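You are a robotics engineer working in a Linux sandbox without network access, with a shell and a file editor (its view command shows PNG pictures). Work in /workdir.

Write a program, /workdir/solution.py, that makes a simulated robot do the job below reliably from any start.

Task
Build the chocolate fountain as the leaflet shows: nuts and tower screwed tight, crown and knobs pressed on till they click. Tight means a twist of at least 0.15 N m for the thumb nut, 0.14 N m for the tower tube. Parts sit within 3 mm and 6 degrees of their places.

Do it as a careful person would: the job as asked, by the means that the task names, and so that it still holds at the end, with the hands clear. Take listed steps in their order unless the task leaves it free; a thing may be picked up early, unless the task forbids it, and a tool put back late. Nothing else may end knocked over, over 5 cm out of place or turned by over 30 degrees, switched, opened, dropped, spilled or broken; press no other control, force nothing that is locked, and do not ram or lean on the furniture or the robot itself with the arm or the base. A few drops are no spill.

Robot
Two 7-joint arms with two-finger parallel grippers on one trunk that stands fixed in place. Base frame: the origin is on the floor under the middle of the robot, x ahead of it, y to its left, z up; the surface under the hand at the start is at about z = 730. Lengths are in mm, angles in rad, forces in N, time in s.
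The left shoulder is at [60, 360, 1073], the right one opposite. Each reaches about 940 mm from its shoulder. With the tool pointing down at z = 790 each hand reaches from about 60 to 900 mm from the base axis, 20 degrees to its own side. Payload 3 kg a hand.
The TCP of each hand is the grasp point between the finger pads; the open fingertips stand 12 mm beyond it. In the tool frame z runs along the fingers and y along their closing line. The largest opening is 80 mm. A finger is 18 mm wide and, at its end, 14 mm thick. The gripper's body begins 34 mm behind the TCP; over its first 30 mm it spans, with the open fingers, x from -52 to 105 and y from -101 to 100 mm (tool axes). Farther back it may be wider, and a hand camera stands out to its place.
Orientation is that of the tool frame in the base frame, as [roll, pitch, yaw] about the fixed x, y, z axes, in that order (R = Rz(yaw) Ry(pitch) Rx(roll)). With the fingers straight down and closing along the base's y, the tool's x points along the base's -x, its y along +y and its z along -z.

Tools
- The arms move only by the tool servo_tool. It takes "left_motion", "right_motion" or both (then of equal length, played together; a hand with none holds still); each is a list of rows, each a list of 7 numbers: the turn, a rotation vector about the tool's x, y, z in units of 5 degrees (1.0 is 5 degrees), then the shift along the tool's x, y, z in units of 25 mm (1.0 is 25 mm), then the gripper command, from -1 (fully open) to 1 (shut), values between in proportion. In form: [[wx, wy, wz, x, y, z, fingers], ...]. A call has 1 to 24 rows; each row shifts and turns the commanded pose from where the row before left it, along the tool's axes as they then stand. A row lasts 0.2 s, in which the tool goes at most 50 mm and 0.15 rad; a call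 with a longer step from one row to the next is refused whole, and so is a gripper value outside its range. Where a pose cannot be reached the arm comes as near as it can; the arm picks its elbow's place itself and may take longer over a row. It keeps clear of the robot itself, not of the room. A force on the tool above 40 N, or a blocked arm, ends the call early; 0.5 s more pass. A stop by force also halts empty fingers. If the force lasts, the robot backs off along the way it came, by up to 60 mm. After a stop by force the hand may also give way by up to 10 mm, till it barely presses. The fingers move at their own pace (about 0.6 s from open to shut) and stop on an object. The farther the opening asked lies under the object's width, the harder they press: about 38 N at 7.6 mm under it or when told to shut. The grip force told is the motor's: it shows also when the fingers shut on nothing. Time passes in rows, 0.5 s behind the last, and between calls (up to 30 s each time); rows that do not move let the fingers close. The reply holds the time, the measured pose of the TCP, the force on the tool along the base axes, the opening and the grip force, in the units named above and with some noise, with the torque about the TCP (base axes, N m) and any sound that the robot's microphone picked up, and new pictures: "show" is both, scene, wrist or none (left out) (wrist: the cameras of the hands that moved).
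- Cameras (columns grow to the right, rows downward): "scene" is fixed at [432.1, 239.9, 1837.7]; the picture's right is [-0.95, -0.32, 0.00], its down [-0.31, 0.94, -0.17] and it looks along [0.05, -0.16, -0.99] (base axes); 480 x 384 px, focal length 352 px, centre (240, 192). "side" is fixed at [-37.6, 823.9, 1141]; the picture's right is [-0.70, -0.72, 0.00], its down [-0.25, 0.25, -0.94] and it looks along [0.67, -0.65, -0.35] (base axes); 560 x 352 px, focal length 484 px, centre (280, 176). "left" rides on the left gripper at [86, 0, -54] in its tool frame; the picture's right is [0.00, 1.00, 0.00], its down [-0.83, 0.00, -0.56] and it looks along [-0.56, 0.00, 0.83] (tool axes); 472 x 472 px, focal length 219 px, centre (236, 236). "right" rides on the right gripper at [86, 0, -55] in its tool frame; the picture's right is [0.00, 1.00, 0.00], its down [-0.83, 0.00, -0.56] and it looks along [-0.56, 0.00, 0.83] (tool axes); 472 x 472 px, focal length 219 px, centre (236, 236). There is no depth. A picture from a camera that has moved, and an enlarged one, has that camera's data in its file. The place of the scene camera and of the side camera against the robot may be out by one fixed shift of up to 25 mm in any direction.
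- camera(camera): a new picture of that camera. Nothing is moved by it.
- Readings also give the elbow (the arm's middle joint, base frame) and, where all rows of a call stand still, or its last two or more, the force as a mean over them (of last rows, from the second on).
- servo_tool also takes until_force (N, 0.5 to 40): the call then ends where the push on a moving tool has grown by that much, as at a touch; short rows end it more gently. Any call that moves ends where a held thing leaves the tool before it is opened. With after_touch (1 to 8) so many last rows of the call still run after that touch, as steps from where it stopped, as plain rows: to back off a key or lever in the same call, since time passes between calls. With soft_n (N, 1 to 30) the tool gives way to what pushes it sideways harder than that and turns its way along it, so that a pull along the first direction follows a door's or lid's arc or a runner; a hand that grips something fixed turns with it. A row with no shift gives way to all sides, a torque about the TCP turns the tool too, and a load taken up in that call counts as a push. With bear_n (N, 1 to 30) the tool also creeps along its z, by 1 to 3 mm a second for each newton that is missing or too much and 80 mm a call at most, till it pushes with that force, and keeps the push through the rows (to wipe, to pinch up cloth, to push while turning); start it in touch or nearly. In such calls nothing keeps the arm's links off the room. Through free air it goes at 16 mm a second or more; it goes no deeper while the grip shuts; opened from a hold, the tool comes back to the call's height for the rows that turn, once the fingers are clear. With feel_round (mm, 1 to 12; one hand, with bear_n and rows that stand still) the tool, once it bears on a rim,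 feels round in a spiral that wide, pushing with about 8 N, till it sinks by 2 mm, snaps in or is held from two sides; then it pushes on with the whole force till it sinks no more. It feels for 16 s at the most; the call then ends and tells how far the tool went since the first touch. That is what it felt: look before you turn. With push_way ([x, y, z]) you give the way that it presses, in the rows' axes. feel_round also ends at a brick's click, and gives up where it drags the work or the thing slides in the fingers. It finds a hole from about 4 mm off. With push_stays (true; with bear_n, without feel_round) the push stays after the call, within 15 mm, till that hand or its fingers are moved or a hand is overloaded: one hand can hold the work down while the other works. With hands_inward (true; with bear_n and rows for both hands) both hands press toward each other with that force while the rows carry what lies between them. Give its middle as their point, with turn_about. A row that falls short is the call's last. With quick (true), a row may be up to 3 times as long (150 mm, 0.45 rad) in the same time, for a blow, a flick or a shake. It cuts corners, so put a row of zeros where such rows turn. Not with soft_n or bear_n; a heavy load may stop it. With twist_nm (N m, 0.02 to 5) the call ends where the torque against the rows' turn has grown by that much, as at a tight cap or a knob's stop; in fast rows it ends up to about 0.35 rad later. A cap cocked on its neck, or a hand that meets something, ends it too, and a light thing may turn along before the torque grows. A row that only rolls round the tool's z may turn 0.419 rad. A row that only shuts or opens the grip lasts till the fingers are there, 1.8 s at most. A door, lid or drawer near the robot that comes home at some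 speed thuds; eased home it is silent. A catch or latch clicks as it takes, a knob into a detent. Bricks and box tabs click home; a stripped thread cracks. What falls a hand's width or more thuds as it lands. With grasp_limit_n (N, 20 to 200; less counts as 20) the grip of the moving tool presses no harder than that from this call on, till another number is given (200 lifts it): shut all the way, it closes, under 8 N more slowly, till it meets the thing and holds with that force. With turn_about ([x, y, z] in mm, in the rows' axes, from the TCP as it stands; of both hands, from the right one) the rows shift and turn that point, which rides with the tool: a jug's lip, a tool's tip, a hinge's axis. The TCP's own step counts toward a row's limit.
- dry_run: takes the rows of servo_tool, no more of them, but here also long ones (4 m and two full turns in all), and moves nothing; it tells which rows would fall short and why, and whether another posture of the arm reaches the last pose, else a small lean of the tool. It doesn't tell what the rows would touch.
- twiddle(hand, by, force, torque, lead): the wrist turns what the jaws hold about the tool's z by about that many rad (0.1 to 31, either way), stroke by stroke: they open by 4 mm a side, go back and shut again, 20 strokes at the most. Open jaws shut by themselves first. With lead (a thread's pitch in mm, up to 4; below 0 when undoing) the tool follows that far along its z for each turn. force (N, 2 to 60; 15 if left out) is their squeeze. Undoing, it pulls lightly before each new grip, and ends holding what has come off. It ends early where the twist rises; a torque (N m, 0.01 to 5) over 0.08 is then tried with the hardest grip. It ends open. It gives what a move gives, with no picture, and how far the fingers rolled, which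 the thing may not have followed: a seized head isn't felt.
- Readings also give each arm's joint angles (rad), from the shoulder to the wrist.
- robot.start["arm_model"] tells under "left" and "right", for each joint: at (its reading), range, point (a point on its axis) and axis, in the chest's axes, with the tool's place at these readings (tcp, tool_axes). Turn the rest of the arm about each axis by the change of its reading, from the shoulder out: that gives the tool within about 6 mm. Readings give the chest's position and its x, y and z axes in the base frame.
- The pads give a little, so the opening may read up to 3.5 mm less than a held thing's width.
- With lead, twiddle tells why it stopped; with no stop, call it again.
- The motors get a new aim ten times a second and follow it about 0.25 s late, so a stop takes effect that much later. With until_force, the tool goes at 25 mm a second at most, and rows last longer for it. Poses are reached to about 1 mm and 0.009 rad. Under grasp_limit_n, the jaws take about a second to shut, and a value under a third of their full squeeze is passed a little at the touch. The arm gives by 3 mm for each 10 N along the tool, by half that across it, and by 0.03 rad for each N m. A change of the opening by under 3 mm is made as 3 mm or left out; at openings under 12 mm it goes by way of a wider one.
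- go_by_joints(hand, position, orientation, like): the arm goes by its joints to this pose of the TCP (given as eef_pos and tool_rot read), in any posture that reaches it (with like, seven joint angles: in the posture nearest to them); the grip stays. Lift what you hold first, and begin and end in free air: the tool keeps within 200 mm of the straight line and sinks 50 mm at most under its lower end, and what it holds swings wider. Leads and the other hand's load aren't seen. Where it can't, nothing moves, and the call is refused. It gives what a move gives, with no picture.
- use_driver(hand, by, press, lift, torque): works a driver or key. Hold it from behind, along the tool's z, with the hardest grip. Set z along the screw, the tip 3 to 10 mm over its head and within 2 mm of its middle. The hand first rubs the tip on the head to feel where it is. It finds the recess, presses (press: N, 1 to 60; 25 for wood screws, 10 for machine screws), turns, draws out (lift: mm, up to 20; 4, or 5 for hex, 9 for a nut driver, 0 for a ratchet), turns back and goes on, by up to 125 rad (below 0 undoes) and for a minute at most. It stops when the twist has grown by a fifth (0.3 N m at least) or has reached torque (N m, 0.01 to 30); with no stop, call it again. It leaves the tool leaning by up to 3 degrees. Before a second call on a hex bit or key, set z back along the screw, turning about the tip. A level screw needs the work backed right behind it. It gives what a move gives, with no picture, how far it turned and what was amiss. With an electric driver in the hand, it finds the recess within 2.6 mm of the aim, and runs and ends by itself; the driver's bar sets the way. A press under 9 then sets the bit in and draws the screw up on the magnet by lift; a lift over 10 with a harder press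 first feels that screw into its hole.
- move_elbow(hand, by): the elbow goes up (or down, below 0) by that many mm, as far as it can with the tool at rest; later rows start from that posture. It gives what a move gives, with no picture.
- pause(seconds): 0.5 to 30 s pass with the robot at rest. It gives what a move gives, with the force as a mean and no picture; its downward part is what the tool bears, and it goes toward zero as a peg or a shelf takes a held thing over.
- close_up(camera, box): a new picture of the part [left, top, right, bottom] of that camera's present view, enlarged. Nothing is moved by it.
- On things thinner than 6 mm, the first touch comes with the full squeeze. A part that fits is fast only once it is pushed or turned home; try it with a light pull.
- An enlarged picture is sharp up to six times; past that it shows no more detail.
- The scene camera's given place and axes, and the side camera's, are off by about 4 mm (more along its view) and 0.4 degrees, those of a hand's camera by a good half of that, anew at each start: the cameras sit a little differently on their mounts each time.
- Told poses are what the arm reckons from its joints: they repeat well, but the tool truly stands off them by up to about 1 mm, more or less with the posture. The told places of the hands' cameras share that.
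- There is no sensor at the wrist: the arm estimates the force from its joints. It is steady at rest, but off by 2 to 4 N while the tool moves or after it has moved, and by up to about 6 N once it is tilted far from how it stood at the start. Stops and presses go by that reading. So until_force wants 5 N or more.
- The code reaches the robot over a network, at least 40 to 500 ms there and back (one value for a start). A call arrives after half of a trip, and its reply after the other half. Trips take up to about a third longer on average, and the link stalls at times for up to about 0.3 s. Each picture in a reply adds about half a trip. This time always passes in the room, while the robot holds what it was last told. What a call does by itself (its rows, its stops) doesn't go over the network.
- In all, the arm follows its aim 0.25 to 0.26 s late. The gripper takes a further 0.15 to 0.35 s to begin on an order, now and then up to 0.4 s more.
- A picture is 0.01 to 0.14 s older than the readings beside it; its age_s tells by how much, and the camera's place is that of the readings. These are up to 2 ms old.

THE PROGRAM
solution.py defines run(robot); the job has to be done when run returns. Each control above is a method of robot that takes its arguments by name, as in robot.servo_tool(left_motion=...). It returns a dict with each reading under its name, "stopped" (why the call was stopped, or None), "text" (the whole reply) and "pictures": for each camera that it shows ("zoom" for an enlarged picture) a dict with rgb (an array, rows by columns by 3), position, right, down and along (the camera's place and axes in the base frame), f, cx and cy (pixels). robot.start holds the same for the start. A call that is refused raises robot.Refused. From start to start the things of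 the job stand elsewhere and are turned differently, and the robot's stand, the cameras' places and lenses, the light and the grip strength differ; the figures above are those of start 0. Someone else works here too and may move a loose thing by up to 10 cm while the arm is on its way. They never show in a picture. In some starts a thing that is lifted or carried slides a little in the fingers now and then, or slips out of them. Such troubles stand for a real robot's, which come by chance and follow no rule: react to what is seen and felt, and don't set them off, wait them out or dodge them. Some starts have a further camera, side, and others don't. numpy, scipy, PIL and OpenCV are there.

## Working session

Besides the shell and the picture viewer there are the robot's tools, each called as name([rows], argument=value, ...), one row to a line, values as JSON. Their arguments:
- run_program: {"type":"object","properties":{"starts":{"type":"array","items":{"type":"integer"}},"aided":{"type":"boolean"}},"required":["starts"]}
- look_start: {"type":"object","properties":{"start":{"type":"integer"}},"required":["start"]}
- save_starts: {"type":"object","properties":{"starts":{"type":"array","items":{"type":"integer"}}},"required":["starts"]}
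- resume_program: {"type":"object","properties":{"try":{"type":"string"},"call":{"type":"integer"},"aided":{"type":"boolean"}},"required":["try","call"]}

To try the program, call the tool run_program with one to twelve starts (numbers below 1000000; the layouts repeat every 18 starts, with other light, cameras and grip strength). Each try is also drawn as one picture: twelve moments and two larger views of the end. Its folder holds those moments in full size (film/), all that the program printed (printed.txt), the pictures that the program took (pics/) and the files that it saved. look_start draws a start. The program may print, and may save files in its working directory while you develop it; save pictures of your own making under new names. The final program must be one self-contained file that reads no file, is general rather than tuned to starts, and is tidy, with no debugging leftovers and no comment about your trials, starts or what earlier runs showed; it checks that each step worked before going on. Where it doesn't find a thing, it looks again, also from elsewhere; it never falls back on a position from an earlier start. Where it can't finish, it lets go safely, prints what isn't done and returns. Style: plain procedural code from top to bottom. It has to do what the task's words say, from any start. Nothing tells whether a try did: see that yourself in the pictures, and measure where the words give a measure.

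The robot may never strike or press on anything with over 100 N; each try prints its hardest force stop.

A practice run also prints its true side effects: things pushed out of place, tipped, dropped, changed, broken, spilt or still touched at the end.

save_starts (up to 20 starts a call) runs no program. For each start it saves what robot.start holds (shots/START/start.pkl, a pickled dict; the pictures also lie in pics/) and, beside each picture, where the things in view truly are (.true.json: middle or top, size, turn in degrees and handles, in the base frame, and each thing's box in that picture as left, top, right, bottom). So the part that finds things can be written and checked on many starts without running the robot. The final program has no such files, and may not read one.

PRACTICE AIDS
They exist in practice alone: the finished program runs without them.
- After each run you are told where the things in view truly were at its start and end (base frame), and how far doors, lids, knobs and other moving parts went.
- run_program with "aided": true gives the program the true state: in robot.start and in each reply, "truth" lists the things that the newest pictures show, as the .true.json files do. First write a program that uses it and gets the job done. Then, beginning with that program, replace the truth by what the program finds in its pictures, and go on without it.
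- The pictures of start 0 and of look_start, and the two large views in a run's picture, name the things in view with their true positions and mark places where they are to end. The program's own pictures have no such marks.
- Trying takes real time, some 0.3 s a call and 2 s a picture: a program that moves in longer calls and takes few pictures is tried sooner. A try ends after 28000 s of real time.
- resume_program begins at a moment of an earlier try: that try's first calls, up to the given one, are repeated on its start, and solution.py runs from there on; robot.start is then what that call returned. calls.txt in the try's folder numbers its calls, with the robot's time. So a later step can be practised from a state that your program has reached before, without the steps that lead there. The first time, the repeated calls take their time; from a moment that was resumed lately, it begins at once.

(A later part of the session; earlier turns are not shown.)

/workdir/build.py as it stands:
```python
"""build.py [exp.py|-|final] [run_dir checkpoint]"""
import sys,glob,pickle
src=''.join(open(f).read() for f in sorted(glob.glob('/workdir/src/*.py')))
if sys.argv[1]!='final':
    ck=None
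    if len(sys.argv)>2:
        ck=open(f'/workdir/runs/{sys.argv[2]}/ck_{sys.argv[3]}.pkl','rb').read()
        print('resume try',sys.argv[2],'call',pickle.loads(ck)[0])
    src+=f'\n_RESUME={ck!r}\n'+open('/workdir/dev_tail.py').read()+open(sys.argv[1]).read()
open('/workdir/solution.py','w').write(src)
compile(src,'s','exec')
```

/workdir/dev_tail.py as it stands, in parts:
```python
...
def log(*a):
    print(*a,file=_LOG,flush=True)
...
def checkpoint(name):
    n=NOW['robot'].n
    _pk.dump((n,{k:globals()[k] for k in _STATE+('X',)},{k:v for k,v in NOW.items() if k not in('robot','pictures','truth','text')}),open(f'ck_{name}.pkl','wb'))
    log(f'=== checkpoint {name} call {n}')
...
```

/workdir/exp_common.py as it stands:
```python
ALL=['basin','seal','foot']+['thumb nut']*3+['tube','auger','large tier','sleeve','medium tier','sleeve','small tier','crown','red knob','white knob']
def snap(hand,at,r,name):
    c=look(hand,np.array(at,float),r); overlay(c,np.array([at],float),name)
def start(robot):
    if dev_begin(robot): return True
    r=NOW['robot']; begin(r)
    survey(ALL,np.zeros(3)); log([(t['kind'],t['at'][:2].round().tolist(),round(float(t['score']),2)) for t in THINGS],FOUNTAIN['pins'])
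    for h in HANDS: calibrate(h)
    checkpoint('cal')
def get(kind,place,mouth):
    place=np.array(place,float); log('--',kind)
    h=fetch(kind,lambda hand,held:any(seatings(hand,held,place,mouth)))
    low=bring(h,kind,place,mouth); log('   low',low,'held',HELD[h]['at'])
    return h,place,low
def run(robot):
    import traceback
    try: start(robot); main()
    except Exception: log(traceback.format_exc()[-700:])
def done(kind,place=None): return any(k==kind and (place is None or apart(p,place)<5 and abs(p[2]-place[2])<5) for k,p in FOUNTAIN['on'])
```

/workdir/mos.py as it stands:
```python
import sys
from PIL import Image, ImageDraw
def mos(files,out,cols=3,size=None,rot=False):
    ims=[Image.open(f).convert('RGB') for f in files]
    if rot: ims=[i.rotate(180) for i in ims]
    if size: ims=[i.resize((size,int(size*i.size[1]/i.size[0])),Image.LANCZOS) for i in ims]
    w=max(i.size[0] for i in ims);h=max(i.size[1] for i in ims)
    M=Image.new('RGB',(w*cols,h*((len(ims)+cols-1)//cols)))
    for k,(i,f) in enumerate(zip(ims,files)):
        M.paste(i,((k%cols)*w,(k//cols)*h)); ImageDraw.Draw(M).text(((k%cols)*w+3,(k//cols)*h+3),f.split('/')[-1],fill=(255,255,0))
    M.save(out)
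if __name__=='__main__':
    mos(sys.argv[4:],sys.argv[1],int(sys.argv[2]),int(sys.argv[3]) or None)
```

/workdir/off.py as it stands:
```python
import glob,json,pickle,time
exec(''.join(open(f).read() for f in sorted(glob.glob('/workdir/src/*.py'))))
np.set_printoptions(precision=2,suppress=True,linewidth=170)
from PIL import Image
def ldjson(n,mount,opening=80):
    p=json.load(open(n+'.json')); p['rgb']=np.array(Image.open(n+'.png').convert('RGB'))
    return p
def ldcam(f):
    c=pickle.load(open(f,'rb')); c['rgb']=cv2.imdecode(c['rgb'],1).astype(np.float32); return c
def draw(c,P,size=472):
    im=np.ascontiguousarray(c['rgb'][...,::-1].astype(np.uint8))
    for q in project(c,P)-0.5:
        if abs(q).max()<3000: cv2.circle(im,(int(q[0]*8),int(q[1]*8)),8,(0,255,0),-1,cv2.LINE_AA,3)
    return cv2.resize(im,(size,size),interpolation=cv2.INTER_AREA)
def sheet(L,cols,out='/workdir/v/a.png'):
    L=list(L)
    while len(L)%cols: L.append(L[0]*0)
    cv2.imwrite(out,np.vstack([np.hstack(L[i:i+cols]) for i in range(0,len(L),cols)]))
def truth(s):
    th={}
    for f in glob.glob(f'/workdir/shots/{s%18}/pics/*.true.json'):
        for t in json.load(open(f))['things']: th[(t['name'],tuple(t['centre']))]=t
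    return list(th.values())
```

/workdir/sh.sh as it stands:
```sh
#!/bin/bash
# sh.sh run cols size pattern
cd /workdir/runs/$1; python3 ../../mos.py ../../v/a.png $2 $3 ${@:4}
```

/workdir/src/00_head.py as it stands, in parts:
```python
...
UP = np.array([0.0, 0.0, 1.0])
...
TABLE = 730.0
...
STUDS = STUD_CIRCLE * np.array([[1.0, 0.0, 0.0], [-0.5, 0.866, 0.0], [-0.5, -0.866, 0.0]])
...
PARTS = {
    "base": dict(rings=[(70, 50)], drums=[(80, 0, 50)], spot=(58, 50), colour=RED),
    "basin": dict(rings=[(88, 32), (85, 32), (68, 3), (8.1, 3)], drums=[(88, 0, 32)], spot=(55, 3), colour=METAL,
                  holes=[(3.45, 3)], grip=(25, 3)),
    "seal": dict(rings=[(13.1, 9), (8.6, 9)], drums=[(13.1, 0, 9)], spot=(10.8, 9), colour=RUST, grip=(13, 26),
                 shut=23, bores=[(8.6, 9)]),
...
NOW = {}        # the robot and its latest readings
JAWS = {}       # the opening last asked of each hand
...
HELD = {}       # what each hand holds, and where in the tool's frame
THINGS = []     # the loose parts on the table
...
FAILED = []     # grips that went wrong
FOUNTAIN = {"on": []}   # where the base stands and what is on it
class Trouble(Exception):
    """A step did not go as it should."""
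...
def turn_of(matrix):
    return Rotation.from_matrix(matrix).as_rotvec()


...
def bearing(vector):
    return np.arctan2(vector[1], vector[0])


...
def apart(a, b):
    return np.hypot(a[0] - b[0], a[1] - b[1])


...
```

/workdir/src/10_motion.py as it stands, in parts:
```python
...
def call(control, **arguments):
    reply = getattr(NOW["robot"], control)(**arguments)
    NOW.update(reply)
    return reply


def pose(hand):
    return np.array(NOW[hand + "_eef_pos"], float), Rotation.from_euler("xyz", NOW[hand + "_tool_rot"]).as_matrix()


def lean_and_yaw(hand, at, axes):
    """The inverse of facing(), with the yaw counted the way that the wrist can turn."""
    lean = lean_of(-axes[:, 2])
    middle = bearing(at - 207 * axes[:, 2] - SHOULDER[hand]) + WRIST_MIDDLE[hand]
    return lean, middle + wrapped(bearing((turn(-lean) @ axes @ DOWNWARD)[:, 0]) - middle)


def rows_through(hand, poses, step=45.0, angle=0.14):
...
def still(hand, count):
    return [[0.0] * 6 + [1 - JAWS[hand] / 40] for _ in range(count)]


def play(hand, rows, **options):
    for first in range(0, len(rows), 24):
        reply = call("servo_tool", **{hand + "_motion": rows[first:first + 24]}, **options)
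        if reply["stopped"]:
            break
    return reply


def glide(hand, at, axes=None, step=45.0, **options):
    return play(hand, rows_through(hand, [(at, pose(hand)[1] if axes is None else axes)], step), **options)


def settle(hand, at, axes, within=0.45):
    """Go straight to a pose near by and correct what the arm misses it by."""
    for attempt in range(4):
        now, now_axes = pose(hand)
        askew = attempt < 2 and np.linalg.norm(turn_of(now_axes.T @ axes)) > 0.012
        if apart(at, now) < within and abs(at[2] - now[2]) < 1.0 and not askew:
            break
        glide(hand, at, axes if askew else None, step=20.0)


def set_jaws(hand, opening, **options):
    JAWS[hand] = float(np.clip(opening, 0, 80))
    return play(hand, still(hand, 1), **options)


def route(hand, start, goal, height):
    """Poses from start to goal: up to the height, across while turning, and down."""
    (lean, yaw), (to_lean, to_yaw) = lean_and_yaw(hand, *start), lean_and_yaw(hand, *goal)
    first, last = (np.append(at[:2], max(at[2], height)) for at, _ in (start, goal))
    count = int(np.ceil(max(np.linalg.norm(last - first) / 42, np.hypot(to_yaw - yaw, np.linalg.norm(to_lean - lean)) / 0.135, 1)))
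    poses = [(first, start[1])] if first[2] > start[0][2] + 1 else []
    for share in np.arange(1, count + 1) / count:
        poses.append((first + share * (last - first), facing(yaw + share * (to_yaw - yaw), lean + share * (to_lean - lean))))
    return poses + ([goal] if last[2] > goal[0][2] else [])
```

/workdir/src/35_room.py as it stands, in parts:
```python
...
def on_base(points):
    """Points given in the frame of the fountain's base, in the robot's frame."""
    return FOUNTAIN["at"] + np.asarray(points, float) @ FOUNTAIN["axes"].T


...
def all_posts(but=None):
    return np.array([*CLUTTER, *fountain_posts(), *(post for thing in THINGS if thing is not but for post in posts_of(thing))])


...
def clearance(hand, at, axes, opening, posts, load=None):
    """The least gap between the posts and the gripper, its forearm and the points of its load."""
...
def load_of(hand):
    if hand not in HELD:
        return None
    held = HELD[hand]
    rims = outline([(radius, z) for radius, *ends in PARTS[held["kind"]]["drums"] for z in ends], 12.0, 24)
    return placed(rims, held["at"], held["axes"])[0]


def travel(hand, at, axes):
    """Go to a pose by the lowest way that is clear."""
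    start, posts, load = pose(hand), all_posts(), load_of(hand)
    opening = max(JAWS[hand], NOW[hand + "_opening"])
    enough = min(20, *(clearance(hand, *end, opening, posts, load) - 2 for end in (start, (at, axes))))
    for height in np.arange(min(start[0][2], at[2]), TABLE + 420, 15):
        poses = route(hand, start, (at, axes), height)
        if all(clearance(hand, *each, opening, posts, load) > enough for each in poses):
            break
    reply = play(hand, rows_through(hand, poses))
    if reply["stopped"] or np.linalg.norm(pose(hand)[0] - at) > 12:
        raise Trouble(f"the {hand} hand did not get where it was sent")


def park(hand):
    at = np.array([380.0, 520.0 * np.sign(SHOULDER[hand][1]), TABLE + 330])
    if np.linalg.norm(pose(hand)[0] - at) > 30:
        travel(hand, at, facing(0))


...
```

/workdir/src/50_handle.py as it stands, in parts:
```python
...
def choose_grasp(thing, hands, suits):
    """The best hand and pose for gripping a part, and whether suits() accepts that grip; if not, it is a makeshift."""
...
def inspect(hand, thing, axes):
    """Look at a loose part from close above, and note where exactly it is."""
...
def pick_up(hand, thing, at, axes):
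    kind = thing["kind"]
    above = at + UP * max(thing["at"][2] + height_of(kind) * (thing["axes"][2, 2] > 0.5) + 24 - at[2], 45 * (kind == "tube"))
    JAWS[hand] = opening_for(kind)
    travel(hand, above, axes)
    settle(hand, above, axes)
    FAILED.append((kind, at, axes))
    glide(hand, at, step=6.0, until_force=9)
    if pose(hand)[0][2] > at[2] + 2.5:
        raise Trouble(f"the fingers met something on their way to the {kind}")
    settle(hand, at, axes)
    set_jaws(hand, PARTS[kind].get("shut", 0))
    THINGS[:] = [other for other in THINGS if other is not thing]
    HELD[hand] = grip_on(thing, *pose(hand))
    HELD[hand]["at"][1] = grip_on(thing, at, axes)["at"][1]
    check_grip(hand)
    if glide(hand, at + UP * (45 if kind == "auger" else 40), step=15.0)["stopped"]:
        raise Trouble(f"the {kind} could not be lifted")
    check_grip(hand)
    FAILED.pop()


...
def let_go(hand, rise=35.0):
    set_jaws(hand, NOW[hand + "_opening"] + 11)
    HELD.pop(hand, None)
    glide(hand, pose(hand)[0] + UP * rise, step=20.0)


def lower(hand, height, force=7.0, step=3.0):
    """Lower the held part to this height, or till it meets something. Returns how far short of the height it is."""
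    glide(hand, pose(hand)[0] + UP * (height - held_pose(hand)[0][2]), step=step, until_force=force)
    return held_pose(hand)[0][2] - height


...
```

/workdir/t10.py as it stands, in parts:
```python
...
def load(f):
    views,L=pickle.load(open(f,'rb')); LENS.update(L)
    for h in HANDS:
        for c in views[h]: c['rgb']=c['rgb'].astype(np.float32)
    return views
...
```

View /workdir/v/a.png

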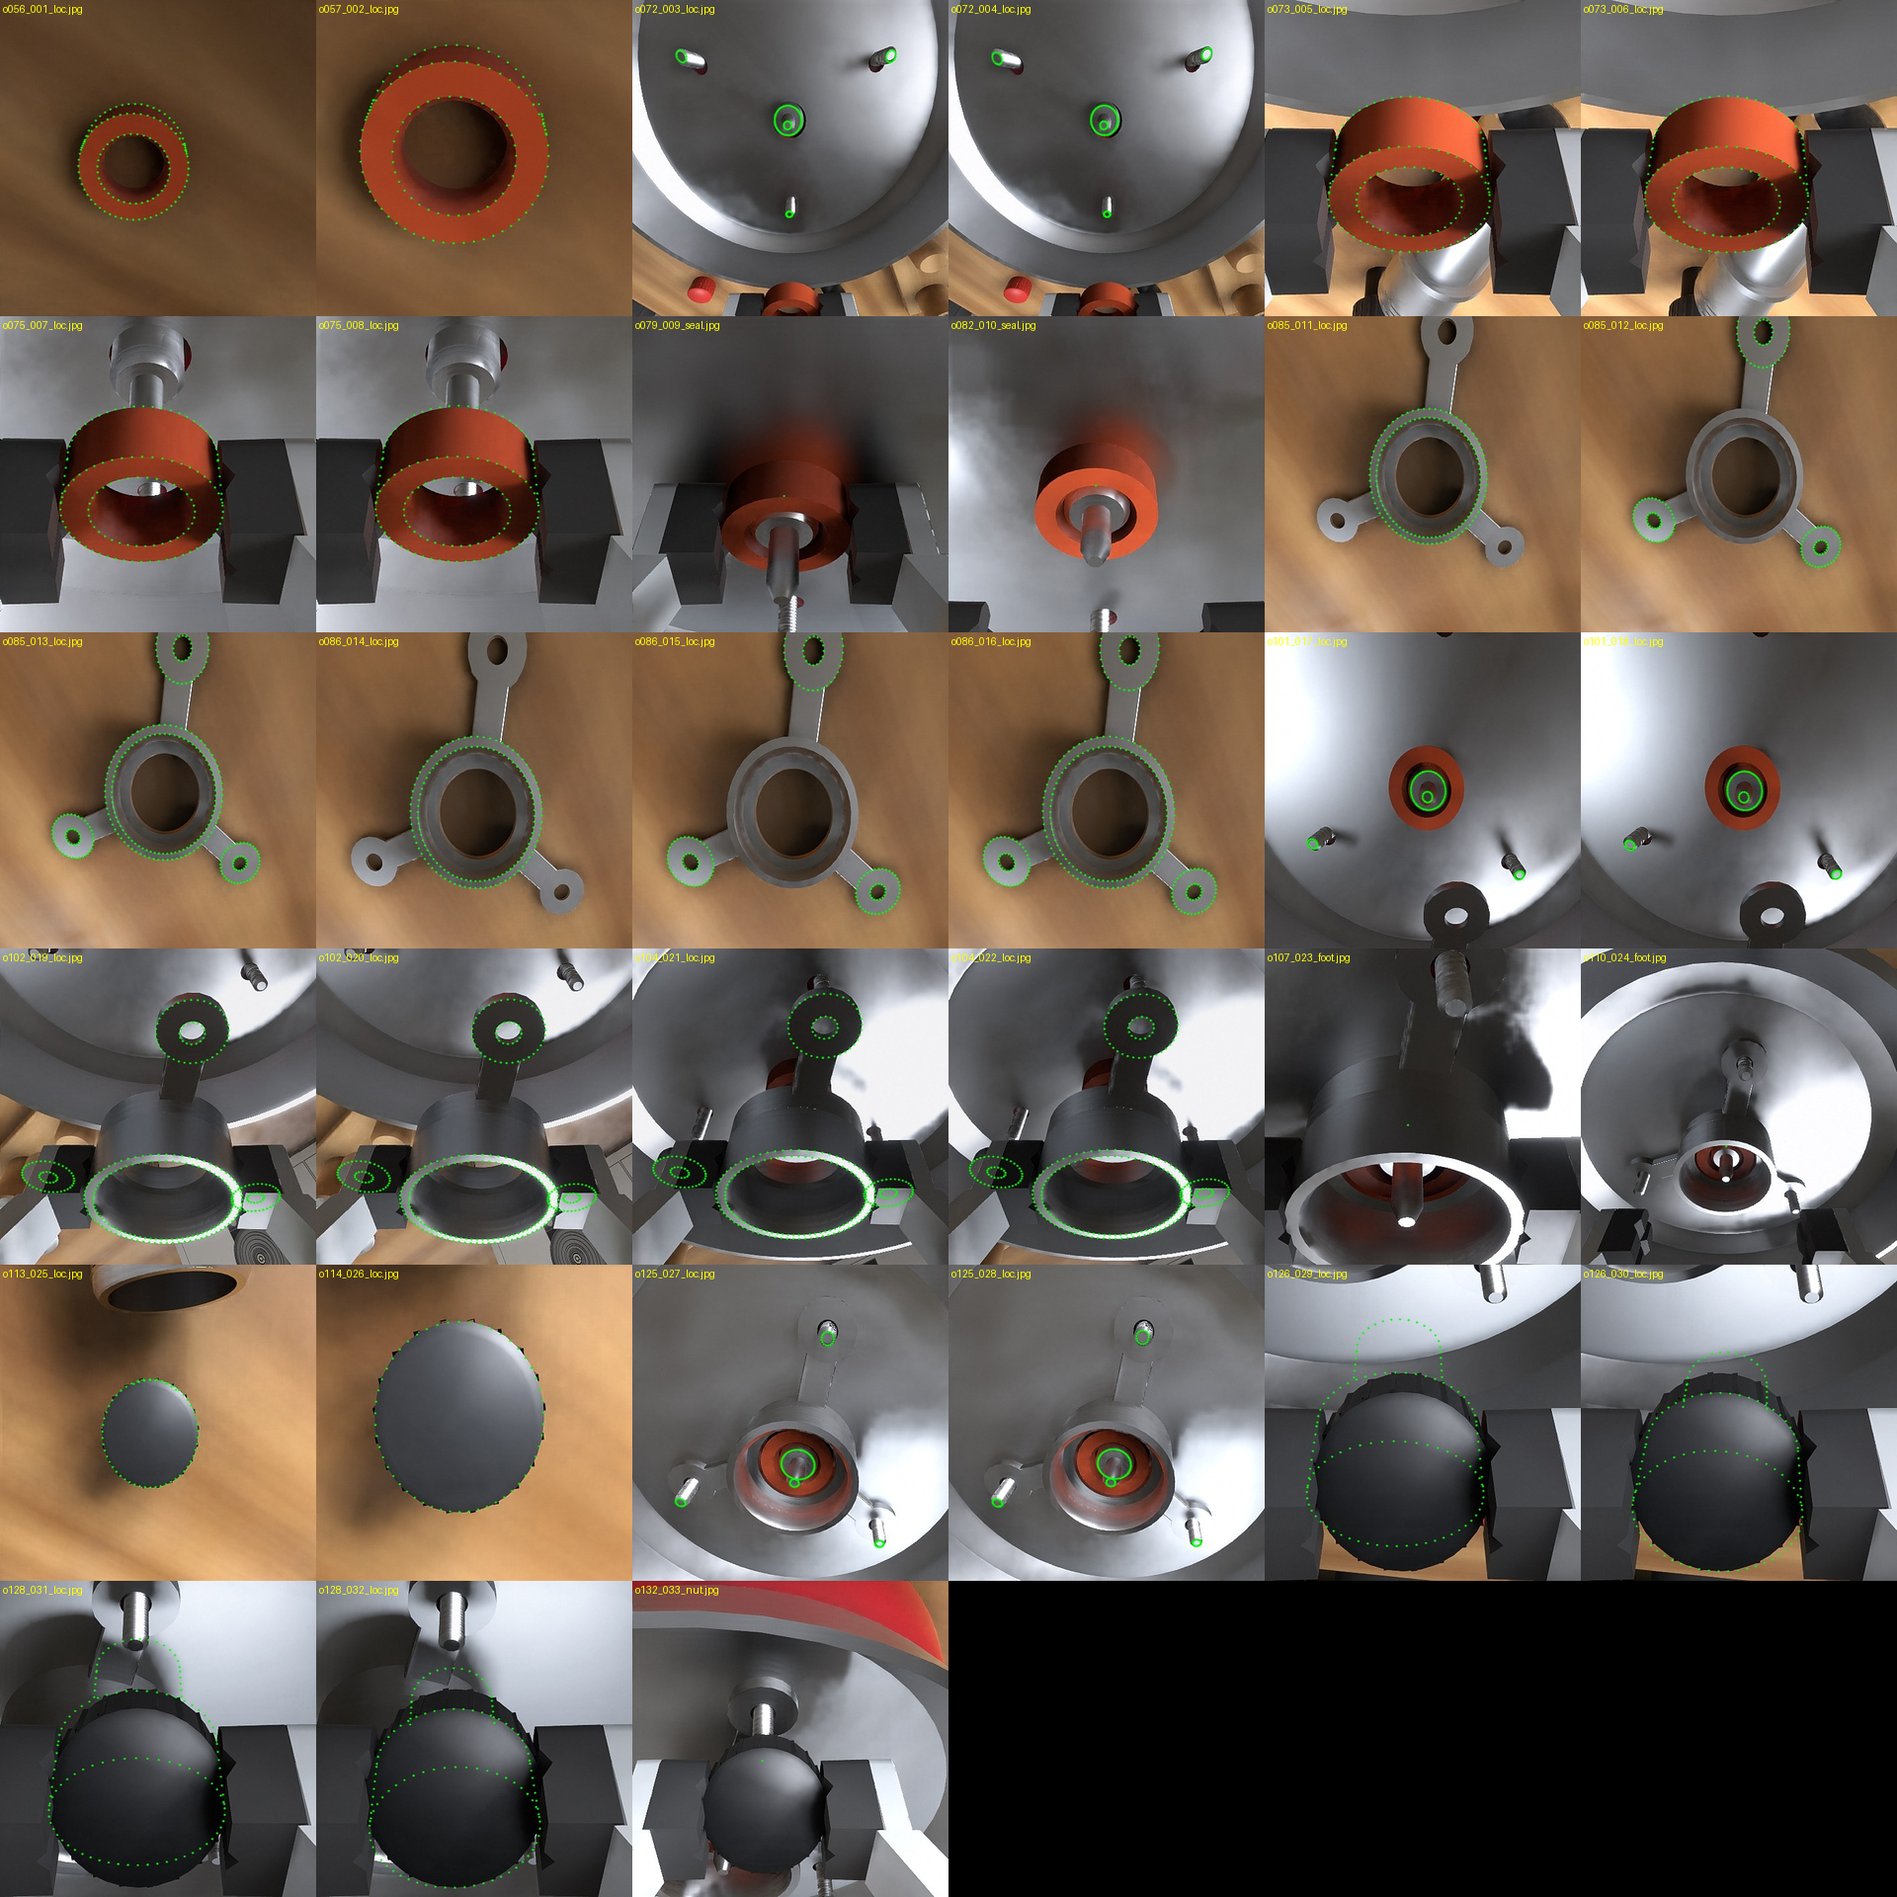

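```bash
cd /workdir; python3 - <<'E'
exec(open('off.py').read())
n,st,now=pickle.load(open('runs/018_start0/ck_nut.pkl','rb')); L=st['LENS']['left']
print(L['at'])
for f in sorted(glob.glob('runs/018_start0/c*.pkl')):
    c=ldcam(f); a,A=c['told']; R=A@L['axes'].T; p=a-R@L['at']
    print(f[-7:-4],p-c['tool'][0],np.degrees(turn_of(R@c['tool'][1].T)))
E
python3 - <<'E'
p='/workdir/src/10_motion.py'; s=open(p).read()
s=s.replace("        glide(hand, at, axes if askew else None, step=20.0)","        glide(hand, now + (at - now) * (0.6 if attempt else 1), axes if askew else None, step=20.0)")
open(p,'w').write(s)
p='/workdir/src/50_handle.py'; s=open(p).read()
s=s.replace("    settle(hand, above, axes)\n    FAILED","    settle(hand, above, axes, 1.2)\n    FAILED").replace("    settle(hand, at, axes)\n    set_jaws","    settle(hand, at, axes, 0.8)\n    set_jaws")
open(p,'w').write(s)
E
(cat exp_common.py; cat <<'E'
def main():
    nuts=[t for t in THINGS if t['kind']=='thumb nut']
    for t,z in zip(nuts,(31,27,23)):
        PARTS['thumb nut']['grip']=(z,25)
        h,at,axes,_=choose_grasp(t,['left'],lambda *a:True)
        inspect(h,t,axes); h,at,axes,_=choose_grasp(t,['left'],lambda *a:True)
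        JAWS[h]=37; travel(h,at+25*UP,axes); snap(h,t['at']+15*UP,20,'a'); glide(h,at,step=10); settle(h,at,axes,.8)
        snap(h,t['at']+15*UP,20,'b'); set_jaws(h,0); snap(h,t['at']+15*UP,20,'c'); glide(h,at+40*UP,step=15); snap(h,t['at']+55*UP,20,'d')
        glide(h,at+1*UP,step=15); let_go(h)
E
) > e7.py; python3 build.py e7.py 018_start0 foot
```

```text
[ 85.1   -0.09 -53.9 ]
056 [ 1.1  -0.3   0.65] [-0.13 -0.07  0.04]
057 [ 1.   -0.32  0.66] [-0.13 -0.06  0.05]
072 [ 1.19 -0.31  0.49] [-0.15  0.08 -0.14]
073 [ 1.22 -0.3   0.43] [-0.16  0.12 -0.17]
075 [1.04 0.96 0.15] [-0.03 -0.06  0.07]
079 [ 1.09  0.08 -0.12] [-0.06  0.02  0.06]
082 [ 1.36 -0.62  0.89] [-0.11 -0.05 -0.06]
085 [ 1.   -0.46 -0.18] [-0.12 -0.09  0.  ]
086 [ 1.01 -0.54 -0.2 ] [-0.1 -0.1 -0. ]
101 [ 0.38 -0.41  0.43] [-0.03  0.03  0.03]
102 [ 0.33 -0.14  0.43] [-0.04  0.04 -0.  ]
104 [ 0.44  0.4  -0.18] [-0.03 -0.03 -0.02]
107 [0.37 0.44 0.  ] [ 0.   -0.04 -0.01]
110 [0.47 0.24 0.11] [-0.01 -0.03  0.  ]
113 [1.2  0.22 0.25] [-0.16  0.    0.05]
114 [1.22 0.29 0.24] [-0.17 -0.01  0.07]
125 [ 1.09 -0.54  0.31] [-0.14 -0.05 -0.01]
126 [ 1.09 -0.84  0.21] [-0.14 -0.05 -0.01]
128 [1.01 0.43 0.4 ] [ 0.02 -0.09  0.11]
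132 [ 0.98 -0.14 -0.07] [-0.15 -0.04 -0.02]
resume try 018_start0 call 110Traceback (most recent call last):
  File "<stdin>", line 5, in <module>
  File "<string>", line 9, in ldcam
TypeError: tuple indices must be integers or slices, not str
```

resume_program(try="018_start0", call=110)

```text
start 0: the program ran to its end; ended at 229 s after 51 calls; force stops 0; side effects: none; picture: runs/019_start0/film.png
truly, at the start (base frame, mm): fountain base middle [639.0, 150.0, 767.0], turned -93.0 degrees; fountain basin middle [546.0, 359.0, 746.0], turned -90.0 degrees; shaft seal middle [808.0, 211.0, 734.0], turned -132.0 degrees; tower foot middle [747.0, 308.0, 741.0], turned -159.0 degrees; auger middle [700.0, -89.0, 814.0], turned -97.0 degrees; large tier middle [717.0, 490.0, 743.0], turned -103.0 degrees; spacer sleeve middle [448.0, 507.0, 737.0], turned 115.0 degrees; medium tier middle [731.0, -229.0, 742.0], turned 170.0 degrees; spacer sleeve middle [581.0, 494.0, 737.0], turned 118.0 degrees; small tier middle [483.0, -222.0, 741.0], turned 45.0 degrees; thumb nut middle [491.0, 191.0, 745.0], turned 139.0 degrees; thumb nut middle [482.0, 239.0, 745.0], turned 177.0 degrees; thumb nut middle [485.0, -94.0, 745.0], turned 112.0 degrees; tower tube middle [563.0, -50.0, 750.0], turned 117.0 degrees; crown middle [447.0, -18.0, 745.0], turned -8.0 degrees; heat knob middle [490.0, 59.0, 739.0], turned 150.0 degrees
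truly, at the end (base frame, mm): fountain base middle [639.0, 150.0, 767.0], turned -93.0 degrees; fountain basin middle [670.0, 147.0, 796.0], turned -92.0 degrees; shaft seal middle [670.0, 148.0, 787.0], turned -106.0 degrees; tower foot middle [682.0, 147.0, 794.0], turned -94.0 degrees; auger middle [700.0, -89.0, 814.0], turned -97.0 degrees; large tier middle [717.0, 490.0, 743.0], turned -103.0 degrees; spacer sleeve middle [448.0, 507.0, 737.0], turned 115.0 degrees; medium tier middle [731.0, -229.0, 742.0], turned 170.0 degrees; spacer sleeve middle [581.0, 494.0, 737.0], turned 118.0 degrees; small tier middle [483.0, -222.0, 741.0], turned 45.0 degrees; thumb nut middle [490.0, 191.0, 745.0], turned 139.0 degrees; thumb nut middle [482.0, 238.0, 745.0], turned 177.0 degrees; thumb nut middle [485.0, -96.0, 745.0], turned 111.0 degrees; tower tube middle [563.0, -50.0, 750.0], turned 117.0 degrees; crown middle [447.0, -18.0, 745.0], turned -8.0 degrees; heat knob middle [490.0, 59.0, 739.0], turned 150.0 degrees
```

```bash
cd /workdir; grep -E ' g3|Trace|Error' runs/019_start0/log.txt | cut -c1-170; ./sh.sh 019_start0 4 300 'o*_[abcd].jpg'
```

```text
#120 servo left=1 t186 [491.8 190.1 760.1] F[-0.7  0.2  1.7] M[ 0.09 -0.01  0.01] o23.8 g37.1 
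#122 servo left=3 t188 [491.4 190.2 801. ] F[-0.5  0.3 -0.2] M[ 0.07  0.04 -0.23] o23.8 g38.2 
#124 servo left=3 t189 [490.7 190.2 761.5] F[-0.7  1.1  0.7] M[-0.14  0.17 -0.01] o23.8 g37.9 
#137 servo left=1 t204 [485.5 -93.8 757.6] F[-1.2 -0.6  0.3] M[ 0.08  0.01 -0.02] o23.8 g38.1 
#139 servo left=3 t206 [485.8 -94.2 796.5] F[ 0.2 -0.4  0.6] M[ 0.03  0.03 -0.03] o23.8 g37.8 
#141 servo left=3 t208 [486.1 -95.5 757.8] F[-0.9  0.1  1. ] M[-0.1  -0.07 -0.21] o23.8 g38.1 
#155 servo left=1 t223 [481.5 238.7 753.1] F[-1.7 -0.6 -0.1] M[ 0.16 -0.04 -0.13] o23.8 g37.5 
#157 servo left=3 t224 [481.7 238.8 792.4] F[-0.4  0.2 -0.6] M[-0.12  0.12 -0.08] o23.8 g37.7 
#159 servo left=3 t226 [482.3 238.4 754.6] F[-0.3 -0.1  0.2] M[-0.14  0.02 -0.01] o23.8 g38.4 
```

View /workdir/v/a.png

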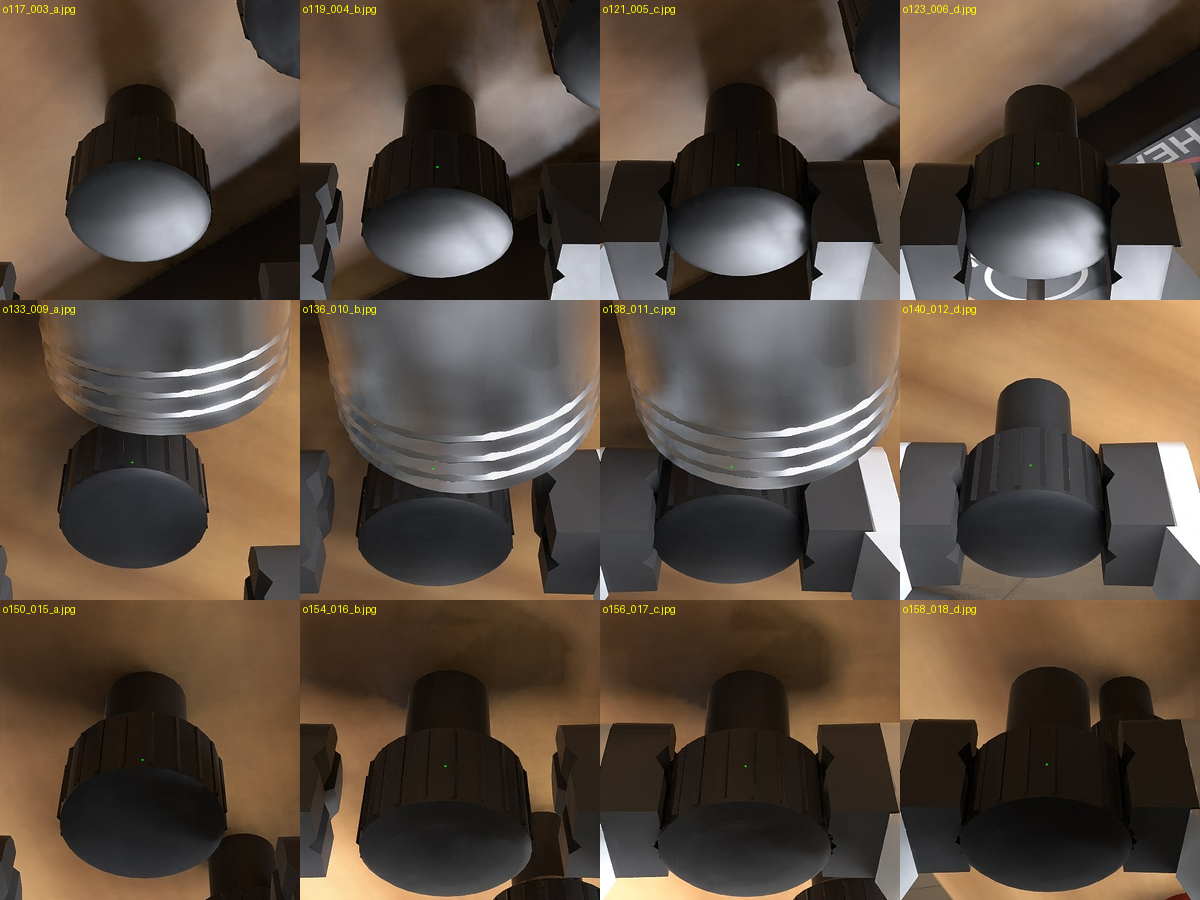

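```bash
cd /workdir; python3 - <<'E'
exec(open('off.py').read())
for f in sorted(glob.glob('runs/016_start0/c0*.pkl')+glob.glob('runs/019_start0/c1*.pkl'))[:34]:
    c=ldcam(f); a,A=c['told']; p,R,_=c['tool']
    print(f[5:8],f[-7:-4],p.round(),round(np.degrees(bearing(R[:,0]))),(a-p)@R,np.degrees(turn_of(R.T@A)))
E
cat start0/pics/000_left.json; cat runs/019_start0/pics/*_zoom.json 2>/dev/null | head -c 600
```

```text
016 001 [ 497. -219. 1199.] -180 [ 86.15  -0.36 -54.22] [-26.85 -26.83  86.95]
016 002 [ 586. -221. 1199.] -180 [ 86.06  -0.46 -54.27] [-26.78 -26.75  87.01]
016 003 [ 497. -310. 1198.] 180 [ 86.21   0.15 -54.21] [-26.72 -26.86  87.02]
016 008 [ 524.  279. 1165.] 180 [ 84.43  -0.06 -53.41] [-26.7  -26.82  87.07]
016 012 [ 526. -220. 1164.] -180 [ 86.11  -0.04 -54.29] [-26.75 -26.91  87.07]
016 016 [714. 490. 927.] 169 [ 85.06   0.23 -54.07] [-26.67 -26.83  87.06]
016 018 [716. 488. 811.] 85 [ 85.9    0.35 -53.9 ] [-26.87 -26.83  86.95]
016 020 [776. 431. 812.] 169 [ 85.32   0.66 -53.78] [-26.67 -26.92  87.21]
016 022 [715. 489. 813.] -108 [ 85.48  -0.28 -53.8 ] [-26.72 -26.74  87.14]
016 025 [ 480. -224.  922.] -140 [ 86.05   0.11 -54.03] [-26.78 -26.74  87.07]
016 027 [ 480. -222.  808.] 137 [ 85.82  -0.57 -54.26] [-26.79 -26.91  86.81]
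016 029 [ 562. -211.  808.] -139 [ 85.59  -0.31 -54.4 ] [-26.72 -26.77  86.95]
016 031 [ 480. -223.  808.] -56 [ 84.98   0.49 -54.07] [-26.79 -26.73  87.16]
016 035 [611. 345. 866.] -180 [ 85.26   0.05 -53.65] [-26.87 -26.99  87.01]
016 036 [611. 345. 866.] -180 [ 85.36   0.27 -53.3 ] [-26.9  -27.04  86.97]
016 044 [672.  76. 852.] 144 [ 85.33   0.29 -53.73] [-26.8  -27.01  86.99]
016 045 [672.  76. 852.] 144 [ 84.71   0.19 -54.74] [-26.49 -26.83  86.92]
016 047 [716. 220. 835.] 147 [ 85.2    0.31 -53.86] [-26.79 -26.91  86.94]
016 053 [717. 217. 838.] 147 [ 85.08   0.61 -54.05] [-26.77 -26.87  87.04]
016 056 [770. 187. 786.] 30 [ 86.05   0.49 -54.38] [-26.87 -26.66  86.96]
016 057 [770. 187. 786.] 30 [ 85.98   0.22 -54.27] [-26.88 -26.66  86.94]
019 113 [518. 158. 808.] 135 [ 84.89   0.25 -53.17] [-26.69 -26.78  87.05]
019 114 [518. 158. 808.] 135 [ 84.75   0.39 -53.17] [-26.69 -26.8   87.05]
019 117 [491. 190. 786.] 135 [ 85.1    0.29 -53.93] [-26.72 -26.91  86.98]
019 119 [492. 190. 760.] 135 [ 85.49   0.56 -53.26] [-26.81 -26.97  86.97]
019 121 [492. 190. 760.] 135 [ 85.24   0.43 -53.83] [-26.73 -26.89  86.99]
019 123 [491. 190. 801.] 135 [ 85.56   0.5  -54.06] [-26.82 -27.    86.99]
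019 129 [ 424. -128.  806.] 30 [ 86.06  -0.11 -53.56] [-27.12 -26.7   86.88]
019 130 [ 424. -128.  806.] 30 [ 86.11  -0.19 -53.66] [-27.15 -26.69  86.81]
019 133 [485. -94. 781.] 31 [ 86.04   0.42 -53.93] [-26.9  -26.8   87.08]
019 136 [485. -94. 758.] 30 [ 86.43  -0.11 -53.43] [-27.   -26.91  86.86]
019 138 [486. -94. 758.] 30 [ 86.04   0.36 -53.8 ] [-26.89 -26.84  86.99]
019 140 [486. -94. 796.] 30 [ 86.08   0.39 -54.3 ] [-26.95 -26.75  87.01]
019 146 [462. 171. 807.] 75 [ 85.08   0.87 -54.2 ] [-26.71 -26.84  87.1 ]
{"position": [302.5, 337.4, 1136.8], "right": [-0.0021, 1.0, -0.0015], "down": [0.827, 0.0027, 0.5623], "along": [0.5623, -0.0, -0.827], "f": 219.4, "cx": 236.0, "cy": 236.0, "age_s": 0.086}{"position": [620.7, 217.7, 891.1], "right": [0.8059, 0.5921, -0.0042], "down": [0.4907, -0.6639, 0.5643], "along": [0.3315, -0.4568, -0.8256], "f": 411.1, "cx": 222.2, "cy": 269.3, "age_s": 0.089}{"position": [457.8, 218.4, 861.0], "right": [0.707, 0.7072, -0.0068], "down": [0.5872, -0.5817, 0.5628], "along": [0.3941, -0.4019, -0.8266], "f": 651.2, "cx": 233.3, "cy": 409.1, "age_s": 0.084}{"position": [458.0, 218.4, 861.0], "right": [0.707, 0.7071, -0.0069], "down": [0.5872, -0.5817, 0.5629], "along": [0.3941, -0.4021, -0.8265], "f": 1144.1, "cx": 183.8, "cy": 487.6, "age_s": 0.079}{"position
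```

```bash
cd /workdir; python3 - <<'E'
p='src/10_motion.py'; s=open(p).read()
a=s.index('def settle'); b=s.index('def set_jaws')
s=s[:a]+'''def settle(hand, at, axes, within=0.45):
    """Go straight to a pose near by and correct what the arm misses it by."""
    for attempt in range(4):
        now, now_axes = pose(hand)
        askew = attempt < 2 and np.linalg.norm(turn_of(now_axes.T @ axes)) > 0.012
        if apart(at, now) < within + 0.1 * attempt and abs(at[2] - now[2]) < 1.0 and not askew:
            break
        goal = now + (at - now) * (0.6 if attempt else 1), axes if askew else now_axes
        play(hand, rows_through(hand, [goal], 20.0) + still(hand, 2))


'''+s[b:]
open(p,'w').write(s)
p='src/35_room.py'; s=open(p).read()
a=s.index('def travel'); b=s.index('def park')
s=s[:a]+'''def travel(hand, at, axes):
    """Go up, across at the lowest height that is clear, and down to a pose."""
    start, posts, load = pose(hand), all_posts(), load_of(hand)
    opening = max(JAWS[hand], NOW[hand + "_opening"])
    for height in np.arange(min(start[0][2], at[2]), TABLE + 420, 10):
        ends = [(np.append(there[:2], max(there[2], height)), turned) for there, turned in (start, (at, axes))]
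        if all(clearance(hand, *each, opening, posts, load) > 14 for each in [*ends, *route(hand, *ends, height, 0.3)]):
            break
    rows = rows_through(hand, route(hand, start, (at, axes), height))
    if play(hand, rows + still(hand, 2))["stopped"] or np.linalg.norm(pose(hand)[0] - at) > 12:
        raise Trouble(f"the {hand} hand did not get where it was sent")


'''+s[b:]
open(p,'w').write(s)
p='src/10_motion.py'; s=open(p).read()
s=s.replace("def route(hand, start, goal, height):","def route(hand, start, goal, height, stride=1.0):").replace(" / 0.135, 1)))"," / 0.135, 1) / stride))")
open(p,'w').write(s)
E
(cat exp_common.py; cat <<'E'
def main():
    h,place,low=get('thumb nut',STUDS[0]+57*UP,70)
    checkpoint('nut')
    log('   short',lower(h,TABLE+low-3,step=2)-3)
    snap(h,on_base(place+15*UP),30,'nut')
    checkpoint('nutdown')
    for i in range(3):
        r=call('twiddle',hand=h,by=12.0,force=15,torque=0.25,lead=1.0)
        log(np.degrees(lean_and_yaw(h,*pose(h))[1]))
        snap(h,on_base(place+15*UP),30,'nut')
E
) > e7.py; python3 build.py e7.py 018_start0 foot
```

```text
resume try 018_start0 call 110
```

resume_program(try="018_start0", call=110)

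```text
start 0: the program ran to its end; ended at 358 s after 23 calls; force stops 0; side effects: none; picture: runs/020_start0/film.png
truly, at the start (base frame, mm): fountain base middle [639.0, 150.0, 767.0], turned -93.0 degrees; fountain basin middle [546.0, 359.0, 746.0], turned -90.0 degrees; shaft seal middle [808.0, 211.0, 734.0], turned -132.0 degrees; tower foot middle [747.0, 308.0, 741.0], turned -159.0 degrees; auger middle [700.0, -89.0, 814.0], turned -97.0 degrees; large tier middle [717.0, 490.0, 743.0], turned -103.0 degrees; spacer sleeve middle [448.0, 507.0, 737.0], turned 115.0 degrees; medium tier middle [731.0, -229.0, 742.0], turned 170.0 degrees; spacer sleeve middle [581.0, 494.0, 737.0], turned 118.0 degrees; small tier middle [483.0, -222.0, 741.0], turned 45.0 degrees; thumb nut middle [491.0, 191.0, 745.0], turned 139.0 degrees; thumb nut middle [482.0, 239.0, 745.0], turned 177.0 degrees; thumb nut middle [485.0, -94.0, 745.0], turned 112.0 degrees; tower tube middle [563.0, -50.0, 750.0], turned 117.0 degrees; crown middle [447.0, -18.0, 745.0], turned -8.0 degrees; heat knob middle [490.0, 59.0, 739.0], turned 150.0 degrees
truly, at the end (base frame, mm): fountain base middle [639.0, 150.0, 767.0], turned -93.0 degrees; fountain basin middle [670.0, 147.0, 796.0], turned -93.0 degrees; shaft seal middle [670.0, 147.0, 787.0], turned -107.0 degrees; tower foot middle [681.0, 146.0, 794.0], turned -94.0 degrees; auger middle [700.0, -89.0, 814.0], turned -97.0 degrees; large tier middle [717.0, 490.0, 743.0], turned -103.0 degrees; spacer sleeve middle [448.0, 507.0, 737.0], turned 115.0 degrees; medium tier middle [731.0, -229.0, 742.0], turned 170.0 degrees; spacer sleeve middle [581.0, 494.0, 737.0], turned 118.0 degrees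; small tier middle [483.0, -222.0, 741.0], turned 45.0 degrees; thumb nut middle [491.0, 191.0, 745.0], turned 139.0 degrees; thumb nut middle [482.0, 239.0, 745.0], turned 177.0 degrees; thumb nut middle [714.0, 145.0, 802.0], turned -172.0 degrees; tower tube middle [563.0, -50.0, 750.0], turned 117.0 degrees; crown middle [447.0, -18.0, 745.0], turned -8.0 degrees; heat knob middle [490.0, 59.0, 739.0], turned 150.0 degrees
```

```bash
cd /workdir; tail -n +8 runs/020_start0/log.txt | cut -c1-500; ./sh.sh 020_start0 6 300 'o*.jpg'
```

```text
#117 servo left=4 until_force=9 t188 [485.9 -94.3 761.3] F[-0.6  0.6  0.5] M[ 0.02  0.01 -0.17] o37.0 g0.0 
#118 servo left=1 t189 [485.7 -94.3 761.3] F[-0.4  0.6  0.3] M[ 0.02  0.02 -0.18] o23.8 g38.2 
#119 servo left=3 t190 [485.9 -94.4 801.6] F[ 0.  -0.2  0.5] M[ 0.07  0.1  -0.17] o23.8 g38.3 
#120 servo left=12 t194 [647.8 131.6 850.4] F[-0.6 -0.6  0.8] M[ 0.   -0.13 -0.11] o23.8 g38.2 
    loc [670.72 148.47 730.  ] moved [-0.42  0.06 -0.  ] tilt [-0.  0.] dyaw 0.3 share 0.46
    loc [670.72 148.47 729.99] moved [-0.43  0.06 -0.01] tilt [-0.  0.] dyaw 0.4 share 0.48
    loc [647.98 131.45 819.12] moved [-0.1  -0.22  0.01] tilt [ 0.07 -0.05] dyaw -0.0 share 0.81
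    loc [647.81 131.4  818.89] moved [-0.27 -0.27 -0.22] tilt [ 0.04 -0.22] dyaw -0.1 share 0.84
#123 servo left=6 t197 [714.8 146.9 835.5] F[-0.7  0.1  1. ] M[-0.02 -0.09 -0.03] o23.8 g38.3 
    loc [714.59 146.66 804.32] moved [-0.37  0.11  0.1 ] tilt [-0.21 -0.09] dyaw 0.0 share 0.75
    loc [714.68 146.69 804.39] moved [-0.28  0.13  0.16] tilt [-0.24 -0.18] dyaw 0.0 share 0.73
#125 servo left=3 t200 [714.8 146.1 836.5] F[-1.3 -0.7  1.8] M[-0.06 -0.07 -0.11] o23.8 g38.2 
   low 57.0 held [-0.19  0.01 31.18]
=== checkpoint nut call 125
#126 servo left=11 until_force=7.0 t202 [714.7 146.  823.2] F[-0.4  0.5  1.8] M[-0.01  0.19  0.04] o23.8 g37.8 stopped in row 9 (left hand): the force on the tool changed by as much as was asked; the commanded pose now lies on the row's line, as far along as the tool got
   short 5.024002652501849
=== checkpoint nutdown call 127
#128 twidd by=12.0 force=15 torque=0.25 lead=1.0 t253 [714.3 145.5 821.9] F[-1.8  0.7  1.1] M[-0.16 -0.06 -0.11] o38.0 g0.1 fingers rolled: 12.008 | strokes: 5
-135.7124866651292
#130 twidd by=12.0 force=15 torque=0.25 lead=1.0 t305 [714.7 145.6 821.3] F[-0.5  0.3  1.2] M[ 0.03  0.14 -0.1 ] o38.0 g0.1 fingers rolled: 12.008 | strokes: 6
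-104.08309214516593
#132 twidd by=12.0 force=15 torque=0.25 lead=1.0 t357 [714.3 146.1 820.5] F[ 0.2 -0.2  0.2] M[ 0.    0.09 -0.06] o38.0 g0.1 fingers rolled: 12.008 | strokes: 6
-71.47216903057983
```

View /workdir/v/a.png

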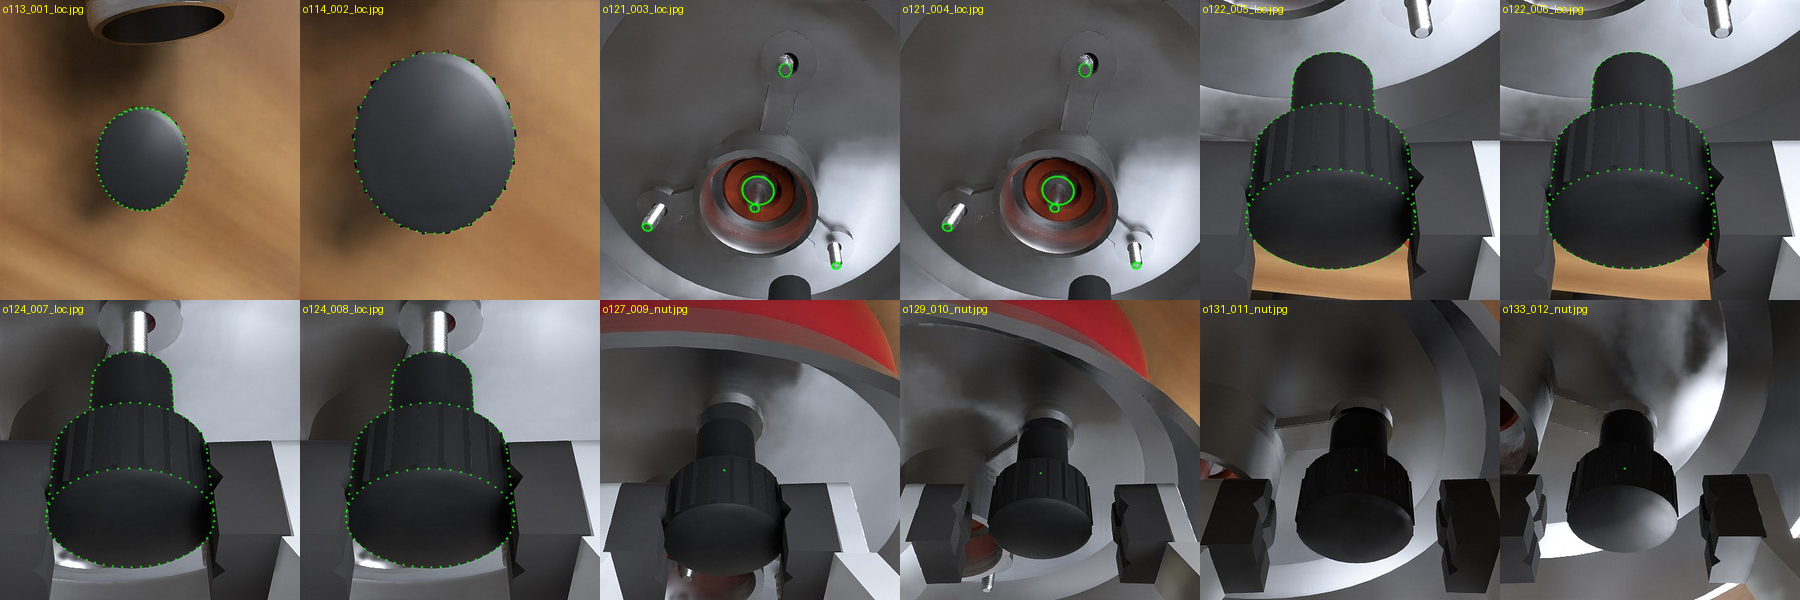

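```bash
cd /workdir; python3 - <<'E'
p='build.py'; s=open(p).read()
s=s.replace("        print('resume","        if len(sys.argv)>4: ck=pickle.dumps((int(sys.argv[4]),*pickle.loads(ck)[1:]))\n        print('resume")
open(p,'w').write(s)
E
(cat exp_common.py; cat <<'E'
def tw(h,by,**k):
    r=call('twiddle',hand=h,by=by,**k); log('   keys',{k:v for k,v in r.items() if not k.startswith(('left','right','chest','pict','text'))}); return r
def main():
    h='left'; JAWS[h]=38
    for i in range(2):
        r=tw(h,12.0,force=15,torque=0.25,lead=0.8)
    HELD.pop(h); glide(h,pose(h)[0]+35*UP); FOUNTAIN['on'].append(('thumb nut',STUDS[0]+57*UP))
    checkpoint('nut1')
    for k in (1,2):
        h,place,low=get('thumb nut',STUDS[k]+57*UP,70)
        log('   short',lower(h,TABLE+low-3,step=2)-3)
        for i in range(3):
            r=tw(h,31.0,force=15,torque=0.25,lead=0.8 if k==1 else 1.0)
            if r['fingers rolled']<30: break
        JAWS[h]=38; HELD.pop(h); glide(h,pose(h)[0]+35*UP); FOUNTAIN['on'].append(('thumb nut',place))
        checkpoint(f'nut{k+1}')
E
) > e7.py; python3 build.py e7.py 020_start0 nutdown 133
```

```text
resume try 020_start0 call 133
```

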